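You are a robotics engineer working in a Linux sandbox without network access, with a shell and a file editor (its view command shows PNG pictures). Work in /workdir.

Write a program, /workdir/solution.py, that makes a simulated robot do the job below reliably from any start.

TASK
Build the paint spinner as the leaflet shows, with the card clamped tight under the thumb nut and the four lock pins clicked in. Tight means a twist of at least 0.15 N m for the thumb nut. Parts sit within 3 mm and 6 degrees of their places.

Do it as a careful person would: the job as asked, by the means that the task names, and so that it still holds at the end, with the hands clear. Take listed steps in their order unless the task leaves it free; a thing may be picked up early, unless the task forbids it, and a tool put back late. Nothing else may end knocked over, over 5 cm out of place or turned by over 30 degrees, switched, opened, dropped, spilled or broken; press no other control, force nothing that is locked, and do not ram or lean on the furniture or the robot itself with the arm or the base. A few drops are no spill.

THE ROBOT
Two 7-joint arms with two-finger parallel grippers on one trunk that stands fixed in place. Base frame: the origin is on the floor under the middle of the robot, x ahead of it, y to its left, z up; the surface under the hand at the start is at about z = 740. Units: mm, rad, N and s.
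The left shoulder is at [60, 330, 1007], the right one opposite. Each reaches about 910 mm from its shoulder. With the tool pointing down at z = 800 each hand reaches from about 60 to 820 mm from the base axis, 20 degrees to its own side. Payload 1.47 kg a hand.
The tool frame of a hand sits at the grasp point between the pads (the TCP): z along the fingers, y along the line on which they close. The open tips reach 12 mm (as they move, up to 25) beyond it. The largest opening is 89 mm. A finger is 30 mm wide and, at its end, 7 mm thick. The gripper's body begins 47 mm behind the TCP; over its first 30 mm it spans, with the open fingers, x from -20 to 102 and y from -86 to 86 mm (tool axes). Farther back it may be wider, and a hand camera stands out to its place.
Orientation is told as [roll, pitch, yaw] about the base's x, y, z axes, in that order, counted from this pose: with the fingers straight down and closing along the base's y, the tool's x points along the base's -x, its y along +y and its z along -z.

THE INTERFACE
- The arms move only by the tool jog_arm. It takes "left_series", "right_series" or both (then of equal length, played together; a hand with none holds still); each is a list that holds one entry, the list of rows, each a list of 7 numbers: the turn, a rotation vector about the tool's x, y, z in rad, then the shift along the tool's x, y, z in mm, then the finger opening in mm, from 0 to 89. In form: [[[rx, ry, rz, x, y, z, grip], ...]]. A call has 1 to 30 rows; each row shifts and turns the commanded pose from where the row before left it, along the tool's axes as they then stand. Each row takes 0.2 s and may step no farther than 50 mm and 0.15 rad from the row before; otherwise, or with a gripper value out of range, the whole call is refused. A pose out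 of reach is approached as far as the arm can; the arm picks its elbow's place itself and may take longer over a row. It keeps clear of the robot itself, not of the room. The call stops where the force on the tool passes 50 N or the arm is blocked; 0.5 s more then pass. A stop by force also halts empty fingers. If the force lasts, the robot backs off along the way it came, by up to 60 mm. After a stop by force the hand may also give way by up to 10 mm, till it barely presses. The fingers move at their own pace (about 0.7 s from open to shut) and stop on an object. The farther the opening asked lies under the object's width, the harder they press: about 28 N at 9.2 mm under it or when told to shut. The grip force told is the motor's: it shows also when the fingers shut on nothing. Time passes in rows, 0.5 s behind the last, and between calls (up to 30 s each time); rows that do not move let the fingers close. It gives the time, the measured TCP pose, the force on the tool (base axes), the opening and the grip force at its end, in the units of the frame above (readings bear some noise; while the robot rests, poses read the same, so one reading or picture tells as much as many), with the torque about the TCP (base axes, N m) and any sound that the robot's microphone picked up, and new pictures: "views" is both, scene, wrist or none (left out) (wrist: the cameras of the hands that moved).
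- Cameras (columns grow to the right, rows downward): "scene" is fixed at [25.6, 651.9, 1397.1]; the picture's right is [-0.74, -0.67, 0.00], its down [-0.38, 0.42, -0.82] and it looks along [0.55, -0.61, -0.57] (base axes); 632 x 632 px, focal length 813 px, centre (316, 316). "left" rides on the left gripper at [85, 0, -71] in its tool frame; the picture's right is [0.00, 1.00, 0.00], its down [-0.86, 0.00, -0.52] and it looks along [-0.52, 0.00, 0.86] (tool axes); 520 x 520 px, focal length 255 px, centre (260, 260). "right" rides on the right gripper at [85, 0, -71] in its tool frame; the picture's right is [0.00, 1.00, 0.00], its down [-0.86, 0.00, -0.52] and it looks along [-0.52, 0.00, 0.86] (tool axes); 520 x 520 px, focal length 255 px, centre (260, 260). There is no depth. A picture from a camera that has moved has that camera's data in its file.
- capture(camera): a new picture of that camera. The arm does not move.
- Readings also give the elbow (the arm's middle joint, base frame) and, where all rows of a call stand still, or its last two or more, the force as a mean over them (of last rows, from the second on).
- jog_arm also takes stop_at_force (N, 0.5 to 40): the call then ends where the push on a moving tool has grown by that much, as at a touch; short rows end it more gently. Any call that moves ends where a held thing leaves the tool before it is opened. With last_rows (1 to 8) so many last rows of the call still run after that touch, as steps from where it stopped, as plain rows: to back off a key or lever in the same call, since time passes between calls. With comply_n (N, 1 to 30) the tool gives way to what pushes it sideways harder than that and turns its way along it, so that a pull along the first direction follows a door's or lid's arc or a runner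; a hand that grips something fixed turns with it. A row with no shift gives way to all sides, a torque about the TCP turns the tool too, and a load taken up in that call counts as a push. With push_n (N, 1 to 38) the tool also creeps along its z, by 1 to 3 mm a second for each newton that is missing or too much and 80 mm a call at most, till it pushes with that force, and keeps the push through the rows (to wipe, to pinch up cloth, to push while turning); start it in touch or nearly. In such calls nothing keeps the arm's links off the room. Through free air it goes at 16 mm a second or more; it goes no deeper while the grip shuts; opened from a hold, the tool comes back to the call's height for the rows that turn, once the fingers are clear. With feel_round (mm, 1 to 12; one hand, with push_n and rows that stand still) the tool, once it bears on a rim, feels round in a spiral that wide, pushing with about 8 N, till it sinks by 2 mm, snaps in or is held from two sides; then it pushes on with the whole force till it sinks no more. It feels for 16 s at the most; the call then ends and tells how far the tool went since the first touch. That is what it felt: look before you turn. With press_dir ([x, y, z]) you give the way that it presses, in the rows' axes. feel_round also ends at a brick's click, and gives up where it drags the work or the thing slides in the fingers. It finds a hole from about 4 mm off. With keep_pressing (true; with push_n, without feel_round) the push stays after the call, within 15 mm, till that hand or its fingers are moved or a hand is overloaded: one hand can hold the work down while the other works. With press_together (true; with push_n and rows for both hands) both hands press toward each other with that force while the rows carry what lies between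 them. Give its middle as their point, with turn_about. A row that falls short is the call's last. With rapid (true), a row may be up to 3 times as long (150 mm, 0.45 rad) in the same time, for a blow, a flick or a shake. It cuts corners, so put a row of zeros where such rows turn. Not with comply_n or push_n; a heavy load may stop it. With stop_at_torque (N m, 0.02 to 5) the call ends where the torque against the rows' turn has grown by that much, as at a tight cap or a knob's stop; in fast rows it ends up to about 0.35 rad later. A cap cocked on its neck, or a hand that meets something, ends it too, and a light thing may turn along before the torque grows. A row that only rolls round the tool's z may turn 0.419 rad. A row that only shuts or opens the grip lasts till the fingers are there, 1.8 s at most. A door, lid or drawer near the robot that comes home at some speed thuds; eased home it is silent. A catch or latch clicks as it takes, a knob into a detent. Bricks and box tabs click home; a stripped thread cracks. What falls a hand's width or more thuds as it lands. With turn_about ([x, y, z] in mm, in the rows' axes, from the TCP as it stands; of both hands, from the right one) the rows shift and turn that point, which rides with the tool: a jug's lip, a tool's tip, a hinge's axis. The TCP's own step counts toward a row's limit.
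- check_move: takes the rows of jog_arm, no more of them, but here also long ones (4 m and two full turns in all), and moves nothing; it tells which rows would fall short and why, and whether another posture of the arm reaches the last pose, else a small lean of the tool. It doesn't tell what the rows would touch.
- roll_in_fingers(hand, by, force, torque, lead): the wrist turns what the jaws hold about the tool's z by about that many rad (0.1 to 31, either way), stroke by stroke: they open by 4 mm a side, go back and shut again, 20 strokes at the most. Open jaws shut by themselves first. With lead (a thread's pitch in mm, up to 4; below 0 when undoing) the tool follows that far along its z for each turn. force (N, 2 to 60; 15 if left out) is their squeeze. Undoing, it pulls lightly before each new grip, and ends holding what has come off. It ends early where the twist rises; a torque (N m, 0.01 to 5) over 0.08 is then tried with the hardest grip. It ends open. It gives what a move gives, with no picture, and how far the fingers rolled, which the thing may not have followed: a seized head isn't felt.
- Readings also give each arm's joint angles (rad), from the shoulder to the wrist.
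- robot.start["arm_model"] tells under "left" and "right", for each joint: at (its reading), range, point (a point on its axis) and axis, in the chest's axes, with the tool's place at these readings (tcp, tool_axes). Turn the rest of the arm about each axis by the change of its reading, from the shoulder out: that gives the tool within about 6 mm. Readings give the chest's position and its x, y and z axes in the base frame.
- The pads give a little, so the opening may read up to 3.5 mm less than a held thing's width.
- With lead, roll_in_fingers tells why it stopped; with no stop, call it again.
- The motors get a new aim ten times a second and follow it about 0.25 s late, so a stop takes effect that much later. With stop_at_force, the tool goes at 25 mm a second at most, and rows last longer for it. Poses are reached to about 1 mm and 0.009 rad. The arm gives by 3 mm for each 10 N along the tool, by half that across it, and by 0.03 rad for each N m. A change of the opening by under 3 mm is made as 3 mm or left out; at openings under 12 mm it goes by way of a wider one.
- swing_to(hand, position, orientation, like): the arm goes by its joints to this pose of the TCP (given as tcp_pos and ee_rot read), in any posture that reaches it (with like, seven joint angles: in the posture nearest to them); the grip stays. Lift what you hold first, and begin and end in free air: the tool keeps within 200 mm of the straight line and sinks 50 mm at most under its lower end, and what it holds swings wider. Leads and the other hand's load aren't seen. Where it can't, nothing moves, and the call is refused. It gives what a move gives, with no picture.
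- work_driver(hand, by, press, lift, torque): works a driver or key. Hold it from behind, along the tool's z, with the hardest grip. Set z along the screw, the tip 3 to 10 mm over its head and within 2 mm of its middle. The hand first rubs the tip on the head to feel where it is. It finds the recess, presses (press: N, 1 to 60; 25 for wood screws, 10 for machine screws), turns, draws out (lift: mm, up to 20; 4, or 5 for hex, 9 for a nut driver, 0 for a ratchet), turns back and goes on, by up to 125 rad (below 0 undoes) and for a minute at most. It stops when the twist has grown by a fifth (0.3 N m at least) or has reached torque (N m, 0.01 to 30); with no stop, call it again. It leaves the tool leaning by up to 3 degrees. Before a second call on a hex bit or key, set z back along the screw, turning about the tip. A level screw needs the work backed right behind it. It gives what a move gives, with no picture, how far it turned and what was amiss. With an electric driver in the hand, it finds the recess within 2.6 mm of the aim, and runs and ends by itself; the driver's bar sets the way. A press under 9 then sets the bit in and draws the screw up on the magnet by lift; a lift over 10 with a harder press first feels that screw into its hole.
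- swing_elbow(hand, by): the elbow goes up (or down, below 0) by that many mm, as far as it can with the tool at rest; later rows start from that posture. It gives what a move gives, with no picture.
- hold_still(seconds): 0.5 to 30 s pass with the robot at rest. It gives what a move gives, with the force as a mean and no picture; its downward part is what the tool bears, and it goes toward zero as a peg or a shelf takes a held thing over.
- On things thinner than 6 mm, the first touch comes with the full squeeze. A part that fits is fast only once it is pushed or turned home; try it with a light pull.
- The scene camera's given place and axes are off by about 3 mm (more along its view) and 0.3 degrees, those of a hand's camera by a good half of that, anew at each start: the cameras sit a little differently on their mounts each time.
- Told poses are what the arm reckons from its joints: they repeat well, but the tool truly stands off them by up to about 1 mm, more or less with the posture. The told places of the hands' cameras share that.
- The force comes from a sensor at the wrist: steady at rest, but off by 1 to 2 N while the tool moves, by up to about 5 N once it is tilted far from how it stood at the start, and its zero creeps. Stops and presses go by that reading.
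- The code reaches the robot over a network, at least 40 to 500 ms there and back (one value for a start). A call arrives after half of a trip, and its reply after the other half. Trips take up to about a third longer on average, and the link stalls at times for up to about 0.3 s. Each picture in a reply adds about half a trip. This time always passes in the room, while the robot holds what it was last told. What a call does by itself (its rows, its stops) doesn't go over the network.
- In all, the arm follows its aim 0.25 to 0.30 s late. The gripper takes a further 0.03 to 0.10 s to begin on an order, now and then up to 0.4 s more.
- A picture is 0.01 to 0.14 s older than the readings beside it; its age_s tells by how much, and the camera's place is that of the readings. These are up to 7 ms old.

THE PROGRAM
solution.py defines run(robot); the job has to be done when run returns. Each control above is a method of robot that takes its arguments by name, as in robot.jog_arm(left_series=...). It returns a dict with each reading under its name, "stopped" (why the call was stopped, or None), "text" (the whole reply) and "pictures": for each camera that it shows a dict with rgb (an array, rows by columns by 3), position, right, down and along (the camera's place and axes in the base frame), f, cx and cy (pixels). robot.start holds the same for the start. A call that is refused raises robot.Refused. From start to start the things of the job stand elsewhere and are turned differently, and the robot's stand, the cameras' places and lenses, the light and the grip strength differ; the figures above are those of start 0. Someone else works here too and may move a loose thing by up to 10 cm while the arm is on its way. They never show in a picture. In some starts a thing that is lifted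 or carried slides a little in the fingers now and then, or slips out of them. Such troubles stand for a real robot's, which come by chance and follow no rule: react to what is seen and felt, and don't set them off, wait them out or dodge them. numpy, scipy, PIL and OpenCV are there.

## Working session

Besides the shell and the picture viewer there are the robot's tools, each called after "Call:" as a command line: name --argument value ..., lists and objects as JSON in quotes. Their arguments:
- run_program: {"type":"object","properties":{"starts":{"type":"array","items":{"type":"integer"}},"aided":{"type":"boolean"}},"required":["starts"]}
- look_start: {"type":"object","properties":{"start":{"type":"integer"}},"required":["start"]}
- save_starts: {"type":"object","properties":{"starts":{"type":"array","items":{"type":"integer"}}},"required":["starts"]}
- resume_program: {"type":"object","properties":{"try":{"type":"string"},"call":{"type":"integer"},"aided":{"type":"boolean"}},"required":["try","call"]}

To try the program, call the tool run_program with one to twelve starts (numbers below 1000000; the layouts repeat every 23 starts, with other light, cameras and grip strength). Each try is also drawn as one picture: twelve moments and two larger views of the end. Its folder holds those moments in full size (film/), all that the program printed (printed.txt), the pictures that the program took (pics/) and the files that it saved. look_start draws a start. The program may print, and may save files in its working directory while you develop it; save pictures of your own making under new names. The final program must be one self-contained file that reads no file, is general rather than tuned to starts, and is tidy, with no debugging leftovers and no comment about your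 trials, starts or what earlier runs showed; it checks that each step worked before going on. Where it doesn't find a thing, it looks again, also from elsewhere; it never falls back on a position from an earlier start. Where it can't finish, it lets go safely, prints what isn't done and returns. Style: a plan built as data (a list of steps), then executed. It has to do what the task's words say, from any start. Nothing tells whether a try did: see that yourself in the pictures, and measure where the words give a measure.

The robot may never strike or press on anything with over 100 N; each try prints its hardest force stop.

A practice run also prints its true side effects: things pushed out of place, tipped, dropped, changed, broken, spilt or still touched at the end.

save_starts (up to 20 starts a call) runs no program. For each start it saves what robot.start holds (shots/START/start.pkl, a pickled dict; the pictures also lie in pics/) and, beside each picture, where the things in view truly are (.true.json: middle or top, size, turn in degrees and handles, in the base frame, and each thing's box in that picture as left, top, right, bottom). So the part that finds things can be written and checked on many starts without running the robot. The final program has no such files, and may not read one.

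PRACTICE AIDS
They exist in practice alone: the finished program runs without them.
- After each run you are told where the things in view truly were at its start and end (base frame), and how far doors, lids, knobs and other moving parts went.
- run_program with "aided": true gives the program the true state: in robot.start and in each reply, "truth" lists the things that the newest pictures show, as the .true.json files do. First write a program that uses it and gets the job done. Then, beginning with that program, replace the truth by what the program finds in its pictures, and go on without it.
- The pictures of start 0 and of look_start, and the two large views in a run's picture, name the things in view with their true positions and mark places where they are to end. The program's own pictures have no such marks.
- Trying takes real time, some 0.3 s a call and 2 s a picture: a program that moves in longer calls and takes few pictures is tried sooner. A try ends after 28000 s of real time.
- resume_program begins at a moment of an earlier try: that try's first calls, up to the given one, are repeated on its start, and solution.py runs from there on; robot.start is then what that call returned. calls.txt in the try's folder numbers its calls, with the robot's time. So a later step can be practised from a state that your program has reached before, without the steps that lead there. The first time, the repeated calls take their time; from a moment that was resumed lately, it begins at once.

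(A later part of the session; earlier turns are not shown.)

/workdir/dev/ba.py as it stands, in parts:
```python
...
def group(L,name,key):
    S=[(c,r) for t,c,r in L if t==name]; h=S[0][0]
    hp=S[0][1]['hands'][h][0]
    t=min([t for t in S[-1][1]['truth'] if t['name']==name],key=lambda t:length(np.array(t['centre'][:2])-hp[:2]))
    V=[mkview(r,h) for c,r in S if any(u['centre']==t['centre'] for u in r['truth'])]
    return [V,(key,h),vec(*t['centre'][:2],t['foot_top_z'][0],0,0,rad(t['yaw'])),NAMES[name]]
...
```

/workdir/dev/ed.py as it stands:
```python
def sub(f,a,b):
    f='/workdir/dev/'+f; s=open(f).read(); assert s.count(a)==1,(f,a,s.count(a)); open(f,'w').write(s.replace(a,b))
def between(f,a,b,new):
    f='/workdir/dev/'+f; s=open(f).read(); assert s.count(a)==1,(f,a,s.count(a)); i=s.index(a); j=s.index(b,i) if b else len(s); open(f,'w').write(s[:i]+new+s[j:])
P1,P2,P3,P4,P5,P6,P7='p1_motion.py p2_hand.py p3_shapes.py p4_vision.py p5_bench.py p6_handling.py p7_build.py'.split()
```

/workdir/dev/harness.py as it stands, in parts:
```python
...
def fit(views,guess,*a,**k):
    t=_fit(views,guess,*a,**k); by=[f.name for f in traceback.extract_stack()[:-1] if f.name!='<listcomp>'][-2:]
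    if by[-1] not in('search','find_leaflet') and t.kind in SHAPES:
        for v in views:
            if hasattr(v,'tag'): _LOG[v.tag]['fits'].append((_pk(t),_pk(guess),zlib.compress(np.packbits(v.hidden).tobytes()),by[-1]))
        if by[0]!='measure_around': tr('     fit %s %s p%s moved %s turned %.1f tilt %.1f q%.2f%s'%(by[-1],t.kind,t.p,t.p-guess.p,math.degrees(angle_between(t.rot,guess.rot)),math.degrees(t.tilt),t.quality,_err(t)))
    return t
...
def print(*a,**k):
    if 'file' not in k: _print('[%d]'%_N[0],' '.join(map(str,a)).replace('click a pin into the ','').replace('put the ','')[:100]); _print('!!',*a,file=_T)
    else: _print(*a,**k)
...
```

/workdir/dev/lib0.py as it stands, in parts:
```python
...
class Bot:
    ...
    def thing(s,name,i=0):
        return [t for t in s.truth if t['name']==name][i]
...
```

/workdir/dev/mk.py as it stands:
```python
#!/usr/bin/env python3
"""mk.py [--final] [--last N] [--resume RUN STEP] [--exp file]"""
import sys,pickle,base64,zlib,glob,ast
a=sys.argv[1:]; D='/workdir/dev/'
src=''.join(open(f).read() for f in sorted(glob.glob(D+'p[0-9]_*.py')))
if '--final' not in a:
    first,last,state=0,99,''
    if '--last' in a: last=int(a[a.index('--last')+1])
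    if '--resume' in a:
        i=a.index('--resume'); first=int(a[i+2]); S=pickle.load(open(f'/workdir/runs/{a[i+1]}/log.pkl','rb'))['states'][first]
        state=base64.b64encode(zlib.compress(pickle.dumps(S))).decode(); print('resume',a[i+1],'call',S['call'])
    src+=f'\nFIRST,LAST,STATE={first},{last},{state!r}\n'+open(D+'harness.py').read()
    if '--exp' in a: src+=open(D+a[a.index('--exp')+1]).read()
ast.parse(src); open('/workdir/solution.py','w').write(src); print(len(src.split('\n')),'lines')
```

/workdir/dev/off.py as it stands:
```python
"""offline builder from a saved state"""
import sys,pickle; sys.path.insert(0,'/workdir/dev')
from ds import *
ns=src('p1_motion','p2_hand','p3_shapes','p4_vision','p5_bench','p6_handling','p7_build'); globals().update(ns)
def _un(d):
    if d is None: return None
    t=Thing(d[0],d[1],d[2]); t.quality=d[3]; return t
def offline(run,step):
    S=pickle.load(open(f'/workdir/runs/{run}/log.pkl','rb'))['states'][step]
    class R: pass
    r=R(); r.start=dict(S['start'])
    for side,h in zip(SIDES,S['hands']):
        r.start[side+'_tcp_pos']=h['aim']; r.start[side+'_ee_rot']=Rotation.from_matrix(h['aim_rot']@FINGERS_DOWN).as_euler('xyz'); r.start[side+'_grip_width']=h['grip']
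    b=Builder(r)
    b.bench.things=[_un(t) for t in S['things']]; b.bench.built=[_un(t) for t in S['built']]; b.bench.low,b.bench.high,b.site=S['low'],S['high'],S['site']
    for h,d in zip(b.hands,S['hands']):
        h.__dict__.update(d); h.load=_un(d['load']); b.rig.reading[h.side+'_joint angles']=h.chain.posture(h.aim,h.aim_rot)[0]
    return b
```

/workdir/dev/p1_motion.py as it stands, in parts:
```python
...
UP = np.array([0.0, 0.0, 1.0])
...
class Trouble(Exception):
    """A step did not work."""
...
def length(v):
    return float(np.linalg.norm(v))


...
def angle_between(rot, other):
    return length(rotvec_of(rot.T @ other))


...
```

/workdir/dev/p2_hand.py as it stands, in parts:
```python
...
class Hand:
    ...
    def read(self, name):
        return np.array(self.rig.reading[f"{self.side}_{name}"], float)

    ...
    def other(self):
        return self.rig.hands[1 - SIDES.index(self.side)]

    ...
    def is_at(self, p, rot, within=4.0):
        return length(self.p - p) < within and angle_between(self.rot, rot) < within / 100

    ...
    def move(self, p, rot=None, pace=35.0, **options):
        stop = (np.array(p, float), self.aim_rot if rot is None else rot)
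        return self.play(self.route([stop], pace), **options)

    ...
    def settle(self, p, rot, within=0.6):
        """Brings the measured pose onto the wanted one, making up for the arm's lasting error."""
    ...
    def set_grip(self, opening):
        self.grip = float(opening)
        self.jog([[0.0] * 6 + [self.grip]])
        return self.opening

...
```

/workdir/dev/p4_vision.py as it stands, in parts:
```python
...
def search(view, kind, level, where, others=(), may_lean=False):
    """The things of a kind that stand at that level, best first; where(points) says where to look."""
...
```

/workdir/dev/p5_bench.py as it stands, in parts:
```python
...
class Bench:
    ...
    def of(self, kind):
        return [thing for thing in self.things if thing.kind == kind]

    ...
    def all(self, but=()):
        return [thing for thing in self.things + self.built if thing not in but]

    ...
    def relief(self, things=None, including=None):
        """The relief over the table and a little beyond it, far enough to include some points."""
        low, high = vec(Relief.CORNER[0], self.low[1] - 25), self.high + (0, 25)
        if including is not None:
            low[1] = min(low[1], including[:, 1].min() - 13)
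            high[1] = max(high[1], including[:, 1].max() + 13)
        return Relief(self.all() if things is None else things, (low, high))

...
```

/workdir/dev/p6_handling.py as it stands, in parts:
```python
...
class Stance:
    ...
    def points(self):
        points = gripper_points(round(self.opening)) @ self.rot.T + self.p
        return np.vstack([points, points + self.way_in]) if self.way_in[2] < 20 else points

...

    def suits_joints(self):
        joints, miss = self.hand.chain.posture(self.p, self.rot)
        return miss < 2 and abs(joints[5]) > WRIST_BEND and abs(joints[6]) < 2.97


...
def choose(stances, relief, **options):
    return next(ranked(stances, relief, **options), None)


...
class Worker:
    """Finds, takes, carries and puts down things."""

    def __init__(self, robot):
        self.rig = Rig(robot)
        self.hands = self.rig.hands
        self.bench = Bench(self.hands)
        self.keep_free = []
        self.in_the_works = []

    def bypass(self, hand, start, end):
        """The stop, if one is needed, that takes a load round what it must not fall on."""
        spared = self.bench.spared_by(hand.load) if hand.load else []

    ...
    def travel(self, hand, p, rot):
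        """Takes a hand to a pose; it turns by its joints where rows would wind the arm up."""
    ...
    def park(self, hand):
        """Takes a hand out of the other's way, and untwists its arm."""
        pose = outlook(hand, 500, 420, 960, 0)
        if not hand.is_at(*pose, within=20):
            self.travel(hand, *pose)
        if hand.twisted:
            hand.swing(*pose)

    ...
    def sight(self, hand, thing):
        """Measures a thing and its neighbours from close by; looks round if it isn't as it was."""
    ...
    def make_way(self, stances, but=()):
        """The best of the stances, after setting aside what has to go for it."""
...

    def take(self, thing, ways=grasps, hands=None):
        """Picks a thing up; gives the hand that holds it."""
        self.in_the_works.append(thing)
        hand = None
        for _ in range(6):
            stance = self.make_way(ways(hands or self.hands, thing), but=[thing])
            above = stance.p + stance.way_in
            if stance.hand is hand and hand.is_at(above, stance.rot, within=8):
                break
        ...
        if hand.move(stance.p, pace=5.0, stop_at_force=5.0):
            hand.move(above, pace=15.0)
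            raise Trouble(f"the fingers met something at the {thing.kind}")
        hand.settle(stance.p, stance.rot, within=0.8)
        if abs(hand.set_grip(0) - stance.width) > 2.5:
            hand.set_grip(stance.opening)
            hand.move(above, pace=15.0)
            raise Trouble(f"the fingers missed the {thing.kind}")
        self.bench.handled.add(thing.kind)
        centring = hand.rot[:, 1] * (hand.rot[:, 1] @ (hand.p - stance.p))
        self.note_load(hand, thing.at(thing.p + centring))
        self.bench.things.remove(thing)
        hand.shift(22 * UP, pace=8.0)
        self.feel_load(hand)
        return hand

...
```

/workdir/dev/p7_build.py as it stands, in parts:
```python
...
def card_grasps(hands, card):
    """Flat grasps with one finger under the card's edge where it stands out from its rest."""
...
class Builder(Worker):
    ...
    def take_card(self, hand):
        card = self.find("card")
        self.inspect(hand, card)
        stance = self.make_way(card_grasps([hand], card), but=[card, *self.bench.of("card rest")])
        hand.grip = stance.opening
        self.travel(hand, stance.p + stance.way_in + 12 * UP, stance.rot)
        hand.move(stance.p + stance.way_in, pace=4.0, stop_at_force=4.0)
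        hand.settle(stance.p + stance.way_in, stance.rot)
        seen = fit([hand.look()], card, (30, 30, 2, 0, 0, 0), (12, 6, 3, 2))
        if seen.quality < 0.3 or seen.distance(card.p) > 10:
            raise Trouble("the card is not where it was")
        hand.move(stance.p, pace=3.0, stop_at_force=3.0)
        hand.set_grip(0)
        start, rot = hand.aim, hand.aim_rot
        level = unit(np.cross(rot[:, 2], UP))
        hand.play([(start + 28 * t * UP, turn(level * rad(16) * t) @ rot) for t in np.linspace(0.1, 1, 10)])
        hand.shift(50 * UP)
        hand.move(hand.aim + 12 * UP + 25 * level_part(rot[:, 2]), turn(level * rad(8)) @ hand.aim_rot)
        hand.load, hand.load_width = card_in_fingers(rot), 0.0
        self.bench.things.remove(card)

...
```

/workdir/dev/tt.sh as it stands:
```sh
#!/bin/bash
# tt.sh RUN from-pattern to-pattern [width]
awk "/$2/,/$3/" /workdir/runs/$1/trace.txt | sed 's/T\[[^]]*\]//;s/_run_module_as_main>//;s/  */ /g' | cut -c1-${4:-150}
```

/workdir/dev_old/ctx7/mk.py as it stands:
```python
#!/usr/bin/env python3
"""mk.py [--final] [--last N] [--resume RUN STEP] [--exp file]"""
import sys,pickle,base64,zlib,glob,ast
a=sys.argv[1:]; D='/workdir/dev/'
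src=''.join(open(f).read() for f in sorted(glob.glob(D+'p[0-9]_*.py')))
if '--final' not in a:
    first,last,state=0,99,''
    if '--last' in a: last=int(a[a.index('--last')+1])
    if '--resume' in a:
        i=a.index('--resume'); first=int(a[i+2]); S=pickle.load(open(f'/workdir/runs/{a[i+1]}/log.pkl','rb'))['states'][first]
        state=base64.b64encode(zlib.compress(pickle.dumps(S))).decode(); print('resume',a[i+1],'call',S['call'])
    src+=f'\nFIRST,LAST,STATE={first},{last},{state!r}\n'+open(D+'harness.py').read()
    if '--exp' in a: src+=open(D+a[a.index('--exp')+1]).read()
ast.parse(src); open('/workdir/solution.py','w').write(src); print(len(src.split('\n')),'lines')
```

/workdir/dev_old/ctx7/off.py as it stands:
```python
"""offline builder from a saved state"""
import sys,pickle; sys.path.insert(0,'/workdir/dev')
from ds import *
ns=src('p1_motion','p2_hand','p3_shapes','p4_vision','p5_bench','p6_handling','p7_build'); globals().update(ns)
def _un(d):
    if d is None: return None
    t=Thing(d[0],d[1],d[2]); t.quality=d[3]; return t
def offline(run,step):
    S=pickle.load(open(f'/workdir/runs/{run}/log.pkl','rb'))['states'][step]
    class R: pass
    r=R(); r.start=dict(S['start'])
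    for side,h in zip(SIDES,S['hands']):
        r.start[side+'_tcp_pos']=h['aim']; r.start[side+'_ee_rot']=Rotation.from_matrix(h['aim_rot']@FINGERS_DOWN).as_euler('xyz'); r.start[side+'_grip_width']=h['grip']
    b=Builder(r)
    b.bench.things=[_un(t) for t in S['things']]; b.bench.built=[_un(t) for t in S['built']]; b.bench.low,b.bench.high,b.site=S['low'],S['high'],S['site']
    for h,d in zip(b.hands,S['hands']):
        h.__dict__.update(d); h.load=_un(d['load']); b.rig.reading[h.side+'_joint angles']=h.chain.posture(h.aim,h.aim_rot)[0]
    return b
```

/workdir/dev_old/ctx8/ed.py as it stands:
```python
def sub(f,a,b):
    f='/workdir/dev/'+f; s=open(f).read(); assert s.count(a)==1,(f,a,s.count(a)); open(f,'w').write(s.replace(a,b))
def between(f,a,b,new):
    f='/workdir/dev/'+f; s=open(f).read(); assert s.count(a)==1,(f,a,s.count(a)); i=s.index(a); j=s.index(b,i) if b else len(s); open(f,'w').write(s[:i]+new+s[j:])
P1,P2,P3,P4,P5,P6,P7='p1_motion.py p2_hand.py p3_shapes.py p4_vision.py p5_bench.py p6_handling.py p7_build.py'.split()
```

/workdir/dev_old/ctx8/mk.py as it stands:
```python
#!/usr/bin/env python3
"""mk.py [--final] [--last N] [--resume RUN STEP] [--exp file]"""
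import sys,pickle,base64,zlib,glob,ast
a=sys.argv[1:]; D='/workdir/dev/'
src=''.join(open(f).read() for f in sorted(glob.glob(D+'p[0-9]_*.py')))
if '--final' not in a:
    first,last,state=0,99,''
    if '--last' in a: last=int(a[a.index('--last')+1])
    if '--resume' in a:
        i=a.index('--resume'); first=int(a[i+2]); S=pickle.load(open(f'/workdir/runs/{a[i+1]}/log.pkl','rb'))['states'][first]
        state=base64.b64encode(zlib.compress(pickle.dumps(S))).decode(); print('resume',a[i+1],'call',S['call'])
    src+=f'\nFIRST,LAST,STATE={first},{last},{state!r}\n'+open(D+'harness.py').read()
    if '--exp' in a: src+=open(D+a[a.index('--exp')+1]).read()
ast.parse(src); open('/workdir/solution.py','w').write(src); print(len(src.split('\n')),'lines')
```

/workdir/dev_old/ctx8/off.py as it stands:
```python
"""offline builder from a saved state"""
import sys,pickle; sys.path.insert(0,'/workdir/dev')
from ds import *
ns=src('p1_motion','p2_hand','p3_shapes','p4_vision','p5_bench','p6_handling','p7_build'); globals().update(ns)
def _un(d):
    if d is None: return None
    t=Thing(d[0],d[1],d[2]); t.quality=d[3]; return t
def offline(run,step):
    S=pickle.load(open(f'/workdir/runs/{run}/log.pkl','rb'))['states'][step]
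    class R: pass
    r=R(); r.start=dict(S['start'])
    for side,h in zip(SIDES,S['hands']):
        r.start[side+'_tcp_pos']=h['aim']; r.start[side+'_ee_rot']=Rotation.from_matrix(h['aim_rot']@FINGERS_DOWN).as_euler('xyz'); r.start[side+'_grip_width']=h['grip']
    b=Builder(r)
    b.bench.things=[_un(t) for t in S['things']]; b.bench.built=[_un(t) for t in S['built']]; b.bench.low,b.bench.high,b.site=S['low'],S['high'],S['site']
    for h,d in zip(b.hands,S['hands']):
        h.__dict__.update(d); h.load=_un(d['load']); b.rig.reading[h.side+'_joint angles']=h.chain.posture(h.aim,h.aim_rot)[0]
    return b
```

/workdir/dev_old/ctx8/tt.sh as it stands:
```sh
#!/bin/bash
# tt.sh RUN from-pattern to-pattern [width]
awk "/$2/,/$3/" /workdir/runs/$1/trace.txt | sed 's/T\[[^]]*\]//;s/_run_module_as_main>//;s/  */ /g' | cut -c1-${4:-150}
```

```bash
cd /workdir; grep -B2 -m1 "no hand" <(grep -E "look #|!!" runs/051_start10/trace.txt) | cut -c1-60; grep -A4 "INDUCED collar" <(grep -E "look #|!!" runs/051_start6/trace.txt) | cut -c1-50; python3 dev/ov.py 051_start12 3 400 47:full 051_start2/32:full 051_start6/57:full 051_start6/60:full 051_start18/53:full 051_start10/41:full
```

```text
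  look #44 call 209 right q[ 0.39 -0.38 -0.18  2.31 -0.13  0
  look #45 call 212 right q[ 0.38  0.13 -0.18  1.92 -0.12  0
!! put the bearing on the spindle: no hand can get at it
!! put the splash collar on the tub: INDUCED colla
  look #57 call 327 right q[ 1.04  0.48 -0.41  1.5
  look #58 call 331 left q[-0.    0.68  0.4   1.48
  look #59 call 336 left q[ 0.02  0.71  0.41  1.52
  look #60 call 340 left q[ 0.46  0.99  0.17  0.8 
```

View /workdir/tmp/a.png

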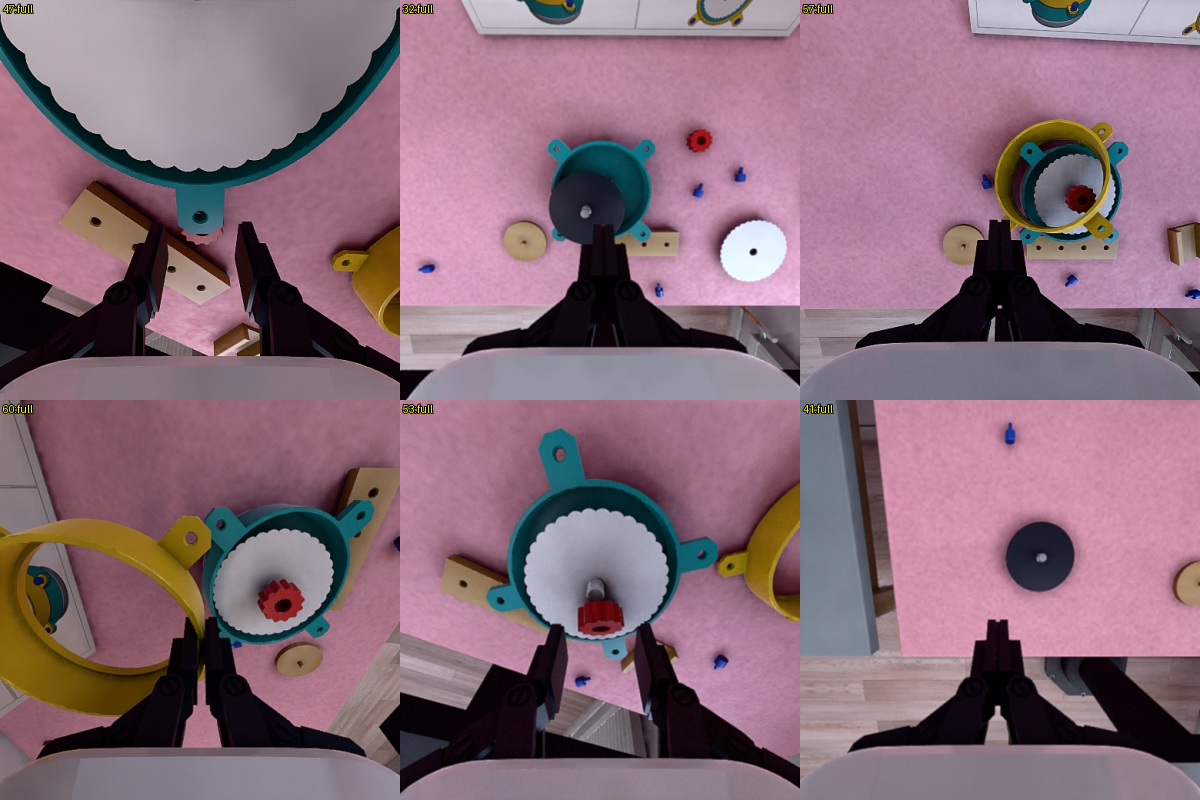

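```bash
cd /workdir; cat > dev/t_slips2.py <<'E'
import glob,re,sys,numpy as np
def P(l):
    m=re.search(r' p\[([^\]]*)\]',l); return np.array(m.group(1).split(),float) if m else None
for f in sorted(glob.glob('runs/0*/trace.txt')):
    run=f.split('/')[1]
    L=open(f).read().split('\n')
    if not L or not L[0].startswith('== STEP 0'): continue
    site=None; out=[]
    for i,l in enumerate(L):
        if l.startswith('   site'): site=np.array(re.search(r'\[([^\]]*)\]',l).group(1).split(),float)
        m=re.search(r'fit note_load (\w+)',l)
        if m:
            kind=m.group(1); j=i
            while not re.match(r'   \d+ ',L[j]): j-=1
            p0=P(L[j]); t0=float(L[j].split()[1][:-1])
        if l.startswith('!!') and 'left the tool' in l and site is not None:
            j=i
            while not re.match(r'   \d+ ',L[j]): j-=1
            p=P(L[j]); t=float(L[j].split()[1][:-1])
            out.append(f'{kind} d{np.linalg.norm((p-p0)[:2]):.0f} up{p[2]-p0[2]:.0f} r{np.linalg.norm((p-site)[:2]):.0f} t{t-t0:.0f}')
    if out: print(run,' | '.join(out))
E
python3 dev/t_slips2.py
```

```text
Traceback (most recent call last):
  File "/workdir/dev/t_slips2.py", line 10, in <module>
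    if l.startswith('   site'): site=np.array(re.search(r'\[([^\]]*)\]',l).group(1).split(),float)
                                              ^^^^^^^^^^^^^^^^^^^^^^^^^^^^^^^^^^
AttributeError: 'NoneType' object has no attribute 'group'
```

```bash
cd /workdir; sed -i "s/if l.startswith('   site'):/if l.startswith('   site ['):/" dev/t_slips2.py; python3 dev/t_slips2.py
```

```text
033_start10 platter d0 up24 r384 t4
033_start14 collar d0 up112 r506 t4 | pin d17 up150 r151 t6
033_start15 tub d152 up81 r135 t5 | platter d24 up60 r157 t4 | pin d200 up116 r152 t8
033_start9 pin d106 up87 r125 t5
036_start22 base d13 up56 r58 t5
038_start31 bearing d113 up52 r271 t4
038_start32 base d83 up31 r1 t4 | bearing d163 up68 r143 t5 | platter d179 up23 r303 t6 | platter d163 up30 r472 t5
038_start40 pin d22 up61 r209 t4
043_start24 bearing d0 up24 r373 t4
047_start24 pin d158 up-13 r138 t8
047_start30 nut d32 up44 r180 t4
047_start43 platter d35 up63 r169 t4 | pin d10 up55 r279 t7 | pin d35 up86 r310 t6
047_start44 base d10 up56 r67 t4
047_start57 bearing d107 up51 r252 t6 | pin d52 up58 r194 t6
049_start62 bearing d156 up52 r356 t5
049_start63 bearing d432 up83 r243 t7
049_start67 tub d1 up22 r507 t2
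050_start16 tub d1 up22 r244 t3 | pin d645 up-116 r341 t18
050_start20 pin d22 up48 r229 t5 | pin d528 up-115 r275 t12 | pin d57 up72 r296 t7
051_start10 platter d154 up30 r490 t6
051_start14 tub d149 up48 r230 t6 | platter d33 up62 r128 t5 | pin d0 up28 r305 t4 | pin d34 up53 r256 t6
051_start16 tub d44 up43 r135 t5 | pin d38 up63 r187 t7 | pin d33 up49 r331 t5
051_start20 standing d76 up26 r366 t5 | pin d22 up40 r247 t4
051_start22 pin d89 up-10 r109 t9
051_start4 base d64 up31 r3 t5 | pin d63 up70 r254 t7
```

```bash
cd /workdir; grep -h "place_card>take_card p" runs/04[3-9]*/trace.txt runs/05*/trace.txt | grep -c . ; grep "place_card>take_card p" runs/04[3-9]*/trace.txt runs/05*/trace.txt | grep stopped | sed 's/T\[[^]]*\]//' | cut -c1-200; cd dev; python3 - <<'E'
from off import *
b=offline('051_start22',6); c=b.bench.of('card')[0]
s=choose(card_grasps(b.hands,c),b.bench.relief(b.bench.all([c,*b.bench.of('card rest')])))
P=s.points(); i=P[:,2].argmin(); print(s.p,P[i],(P[i]-s.p)@s.rot)
for t in b.bench.things: print(t.kind,t.p.round())
E
```

```text
188
runs/047_start51/trace.txt:   138 242s r _run_module_as_main>place_card>take_card p[ 388.3 -317.7  769.7] w20.0 F[-0.1 -1.8 -2.9]  q[-0.5  0.2 -0.   2.7  1.5  1.  -1.3] stopped in row 5 (right hand): 
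runs/051_start22/trace.txt:   206 323s r _run_module_as_main>place_card>take_card p[ 445.9 -160.8  769.9] w20.0 F[ 0.6 -0.2  1. ]  q[ 0.1  0.3 -0.   2.5  1.7  0.9 -1.2] stopped in row 3 (right hand): 
[ 451.12 -141.76  770.6 ] [ 415.61 -197.02  740.43] [-20.  60. -35.]
leaflet [965.  30. 740.]
collar [ 751. -205.  740.]
card [465. -90. 758.]
card rest [465. -90. 740.]
pin holder [505.  50. 740.]
platter rest [505. 225. 740.]
nut [ 570. -212.  740.]
pin [430. 110. 747.]
pin [790.   4. 747.]
pin [430.  -7. 747.]
pin [ 496. -223.  747.]
```

```bash
cd /workdir/dev; cat > _e.py <<'E'
from ed import *
sub(P6,'''    def suits_joints(self):
''','''    def is_like(self, other):
        return length(self.p - other.p) < 15 and angle_between(self.rot, other.rot) < 1.0

    def suits_joints(self):
''')
sub(P6,'''        self.in_the_works = []

''','''        self.in_the_works = []
        self.failed = []

''')
sub(P6,'''    """Finds, takes, carries and puts down things."""
''','''    """Finds, takes, carries and puts down things.

    in_the_works are the things about to be picked up; failed are the grasps that came to nothing.
    """
''')
between(P6,'''    def take(self, thing, ways=grasps, hands=None):''','''        self.bench.handled.add(thing.kind)''','''    def approach(self, thing, ways, hands):
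        """Brings a hand to above the best grasp on a thing, as it shows from there; gives that grasp."""
        hand = None
        for _ in range(6):
            stances = ways(hands, thing)
            for stance in stances:
                stance.cost += 25 * sum(map(stance.is_like, self.failed))
            stance = self.make_way(stances, but=[thing])
            above = stance.p + stance.way_in
            if stance.hand is hand and hand.is_at(above, stance.rot, within=8):
                return stance
            hand = stance.hand
            self.park(hand.other)
            hand.grip = stance.opening
            with self.trying(stance):
                self.travel(hand, above, stance.rot)
                self.sight(hand, thing)
        raise Trouble(f"the {thing.kind} looks different each time")

    @contextlib.contextmanager
    def trying(self, stance):
        """Notes the grasp as failed if there is trouble with it."""
        self.failed.append(stance)
        yield
        self.failed.remove(stance)

    def take(self, thing, ways=grasps, hands=None):
        """Picks a thing up; gives the hand that holds it."""
        self.in_the_works.append(thing)
        stance = self.approach(thing, ways, hands or self.hands)
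        self.in_the_works.remove(thing)
        hand, above = stance.hand, stance.p + stance.way_in
        hand.grip = stance.opening
        with self.trying(stance):
            hand.settle(above, stance.rot, within=1.0)
            if hand.move(stance.p, pace=5.0, stop_at_force=5.0):
                hand.move(above, pace=15.0)
                raise Trouble(f"the fingers met something at the {thing.kind}")
            hand.settle(stance.p, stance.rot, within=0.8)
            if abs(hand.set_grip(0) - stance.width) > 2.5:
                hand.set_grip(stance.opening)
                hand.move(above, pace=15.0)
                raise Trouble(f"the fingers missed the {thing.kind}")
''')
sub(P7,'''        hand.move(stance.p, pace=3.0, stop_at_force=3.0)
        hand.set_grip(0)
''','''        for raised in (0.0, 0.5, 1.0):
            hand.move(stance.p + raised * UP, pace=3.0, stop_at_force=3.0)
            if length(hand.p - stance.p) < 7:
                break
        else:
            hand.move(stance.p + stance.way_in, pace=3.0)
            raise Trouble("the fingers met something at the card")
        hand.set_grip(0)
''')
sub('harness.py','''if f.name!='<listcomp>'][-2:]
    if by[-1] not in('search','find_leaflet')''','''if f.name not in('<listcomp>','<genexpr>')][-2:]
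    if by[-1] not in('search','find_leaflet','level_or_leaning')''')
E
python3 _e.py; cd ..; grep -h "bypass" runs/051_start{0,4,8}/trace.txt | head -30; grep -E "!!|look_over" runs/051_start8/trace.txt | sed -n 6,10p; dev/tt.sh 051_start22 "left the tool" "swing_to was" 150 | grep -v "fit" | head -40
```

```text
   bypass pin [540. 228. 888.] [453. -81. 888.] [665.  16. 878.] round [603.  80. 787.]
   bypass pin [478. 227. 884.] [ 498. -116.  884.] [665.  17. 878.] round [603.  80. 787.]
   bypass pin [ 635. -116.  886.] [435. 131. 886.] [542. 145. 878.] round [603.  80. 787.]
   bypass pin [ 636. -114.  886.] [435. 131. 886.] [543. 145. 878.] round [603.  80. 787.]
   bypass pin [459. 228. 886.] [510. -15. 886.] [541.  17. 879.] round [603.  80. 787.]
   bypass pin [541.  17. 879.] [518. -85. 879.] [ 676. -170.  803.] round [603.  80. 787.]
   bypass pin [ 589. -226.  885.] [488. 160. 885.] [701.  62. 879.] round [639.  -1. 787.]
   bypass pin [604. 225. 883.] [ 489. -162.  883.] [702. -63. 879.] round [639.  -1. 787.]
   bypass pin [509. 227. 885.] [ 534. -196.  885.] [701. -63. 879.] round [639.  -1. 787.]
   bypass pin [ 605. -227.  884.] [488.  89. 884.] [578.  61. 878.] round [639.  -1. 787.]
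   bypass pin [491. -67. 882.] [546.  95. 882.] [577.  63. 878.] round [639.  -1. 787.]
   bypass pin [511. 224. 883.] [527. -70. 883.] [578. -65. 879.] round [639.  -1. 787.]
   bypass pin [499.  29. 797.] [ 557. -173.  868.] [ 612. -226.  868.] round [642.   1. 787.]
   bypass pin [491. 107. 884.] [679. 127. 884.] [704.  65. 879.] round [642.   1. 787.]
   bypass pin [ 603. -230.  888.] [491.  94. 888.] [580.  65. 879.] round [642.   1. 787.]
   bypass pin [580.  65. 879.] [557. 166. 879.] [692. 250. 803.] round [642.   1. 787.]
   bypass pin [635. 181. 886.] [474. -49. 886.] [582. -63. 879.] round [642.   1. 787.]
!! put the splash collar on the tub: INDUCED collar row 7/15 at [ 747. -135.  924.]
!! fake far left: INDUCED pin row 10/21 at [528. -72. 858.]
!! pins lacking 1
!! fake far right: INDUCED pin row 5/13 at [651. 128. 909.]
!! pins lacking 1
 355 564s r pass_pin>travel>_follow2 p[ 486.5 -228.6 823. ] w0.0 F[-0.4 -0.5 0.2] q[ 0.1 0.1 0. 2.4 0.5 0.7 -0.8] stopped in row 9 (right hand): the h
 356 565s r travel>_follow2>shift p[ 486.6 -229.4 848.6] w0.0 F[-0.3 -0.5 0.2] q[ 0.1 0.1 -0. 2.4 0.5 0.7 -0.8] 
 357 566s r travel>_follow2>set_grip p[ 486.7 -229.3 848.3] w0.0 F[-0.3 -0.4 0.4] q[ 0.1 0.1 -0. 2.4 0.5 0.7 -0.8] 
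!! fake far left: INDUCED pin row 15/19 at [ 487. -229. 848.]
 358 569s r travel>_follow2>follow p[ 481.8 -214.2 949.7] w0.0 F[-1.4 0.4 0.9] q[ 0.1 -0.3 0.2 2.5 -0.1 0.6 0.3] 
 look #70 call 360 right q[ 0.07 -0.3 0.22 2.51 -0.05 0.59 0.33]
 361 575s r travel>_follow2>follow p[413.2 108.9 797.8] w18.0 F[-0.6 -0.4 0.3] q[ 0.5 0.6 0.5 1.8 -0.4 0.8 1. ] 
 look #71 call 363 right q[ 0.46 0.58 0.48 1.83 -0.36 0.81 1.02]
 364 577s r take_for>take>settle p[412.5 106.5 799.2] w18.0 F[-0.6 0. 0.2] q[ 0.5 0.6 0.5 1.8 -0.4 0.8 1. ] 
 365 578s r take_for>take>settle p[413.2 105.9 798.1] w18.0 F[-0.3 -0.2 -0.1] q[ 0.5 0.6 0.5 1.8 -0.4 0.8 1. ] 
 366 580s r fetch_pin>take_for>take p[413.2 106.3 767.5] w18.0 F[-0.4 0. 0.4] q[ 0.5 0.6 0.5 1.8 -0.4 0.8 1. ] 
 367 582s r take_for>take>set_grip p[413.2 106.5 767.5] w5.5 F[-0.3 0.1 0.3] q[ 0.5 0.6 0.5 1.8 -0.4 0.8 1. ] 
 look #72 call 369 right q[ 0.47 0.63 0.46 1.85 -0.39 0.75 1.01]
 370 585s r take_for>take>shift p[413.4 105.8 788.8] w5.5 F[-0.5 -0.2 0.3] q[ 0.5 0.6 0.5 1.8 -0.4 0.8 1. ] 
 371 589s r travel>_follow2>follow p[612.3 190.5 868.5] w5.5 F[ 0.6 -0.7 0. ] q[-0. 1.2 1.1 1.3 -0.4 0.6 -0.9] 
 look #73 call 373 right q[-0.01 1.2 1.07 1.31 -0.45 0.58 -0.87]
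 374 594s l travel>_follow2>follow p[550.9 261.1 909.5] w26.0 F[ 0. 0.1 -0.8] q[-0.2 0.3 0. 2. 0.8 1.2 -0.6] 
 look #74 call 376 left q[-0.2 0.25 0.03 2.02 0.84 1.19 -0.63]
 377 597s l fake>pass_pin p[620.2 253.5 901.2] w26.0 F[-0.1 -0.1 -1. ] q[-0.2 0.5 0. 1.7 0.8 1.2 -0.5] 
 look #75 call 379 left q[-0.18 0.46 0.04 1.74 0.82 1.21 -0.55]
 380 600s l fake>pass_pin p[619.1 246.1 893.6] w26.0 F[ 0.2 0. -1. ] q[-0.2 0.5 0.1 1.8 0.8 1.2 -0.6] 
 381 601s l fake>pass_pin p[619.6 237.1 885.5] w26.0 F[ 0.1 0. -0.7] q[-0.2 0.5 0.1 1.8 0.8 1.2 -0.6] 
 382 603s l fake>pass_pin>set_grip p[619.4 237.3 885.2] w14.1 F[ 0.4 0.2 -1. ] q[-0.2 0.5 0.1 1.8 0.8 1.2 -0.6] 
 383 604s r pass_pin>let_go>set_grip p[612. 190.5 868.5] w16.1 F[ 0.7 -0.7 0.3] q[-0. 1.2 1.1 1.3 -0.4 0.6 -0.9] 
 384 606s r pass_pin>let_go>shift p[611.3 162.3 896.9] w16.1 F[ 0.7 -0.7 0.1] q[-0.1 1.1 1.1 1.4 -0.4 0.6 -0.9] 
 look #76 call 386 left q[-0.15 0.48 0.06 1.76 0.83 1.17 -0.55]
 387 612s r travel>_follow2>follow p[ 500. -419.7 959. ] w16.1 F[-0.3 -0.2 -0.1] q[-2. 0.2 1.9 2.1 -0.2 1.1 -0. ] 
 388 616s r pass_pin>park>swing p[ 499.5 -420. 959.6] w16.1 F[-0.7 0.1 0.2] q[-0.2 -0.1 0. 2.1 -0. 1.1 -0.2] 
 389 619s l travel>_follow2>follow p[657.4 61.1 878.2] w14.1 F[-0.2 0.4 -0.4] q[ 0.6 0.7 -0.2 1.2 0.2 1.2 1.1] 
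 390 622s l travel>_follow2>follow p[691.5 233.3 780.8] w14.1 F[ 0.1 0.1 -0.4] q[ 0.2 0.8 -0.2 1.5 0.6 1. 1.2] 
 391 624s l fake>lay_down>shift p[691.6 233.1 774.2] w14.1 F[-0.2 0.1 -0.5] q[ 0.2 0.8 -0.2 1.5 0.6 1. 1.2] 
 392 625s l lay_down>let_go>set_grip p[691.5 233.2 774. ] w23.5 F[ 0. 0.3 -0.3] q[ 0.2 0.8 -0.2 1.5 0.6 1. 1.2] 
 393 627s l lay_down>let_go>shift p[691.3 248.7 811.4] w23.5 F[ 0. 0.2 -0.6] q[ 0.2 0.8 -0.2 1.5 0.6 1. 1.2] 
 394 631s l travel>_follow2>follow p[659.4 215.7 949.4] w23.5 F[-0.3 0. 0. ] q[ 0.4 0.3 -0.2 1.9 -0.1 0.7 0.2] 
 look #77 call 396 left q[ 0.35 0.26 -0.16 1.89 -0.05 0.65 0.24]
!! pins lacking 0
== end 10 ok=True call 396 t=633 real 116
== STEP 11 fake far right (call 396)
 397 637s l travel>_follow2>follow p[691.2 211.4 797.8] w17.6 F[-0.2 0. -0.3] q[ 0.4 0.8 -0.4 1.4 0.3 1. 1.6] 
 look #78 call 399 left q[ 0.45 0.81 -0.36 1.4 0.31 0.99 1.57]
```

```bash
cd /workdir; python3 dev/mk.py
```

```text
2374 lines
```

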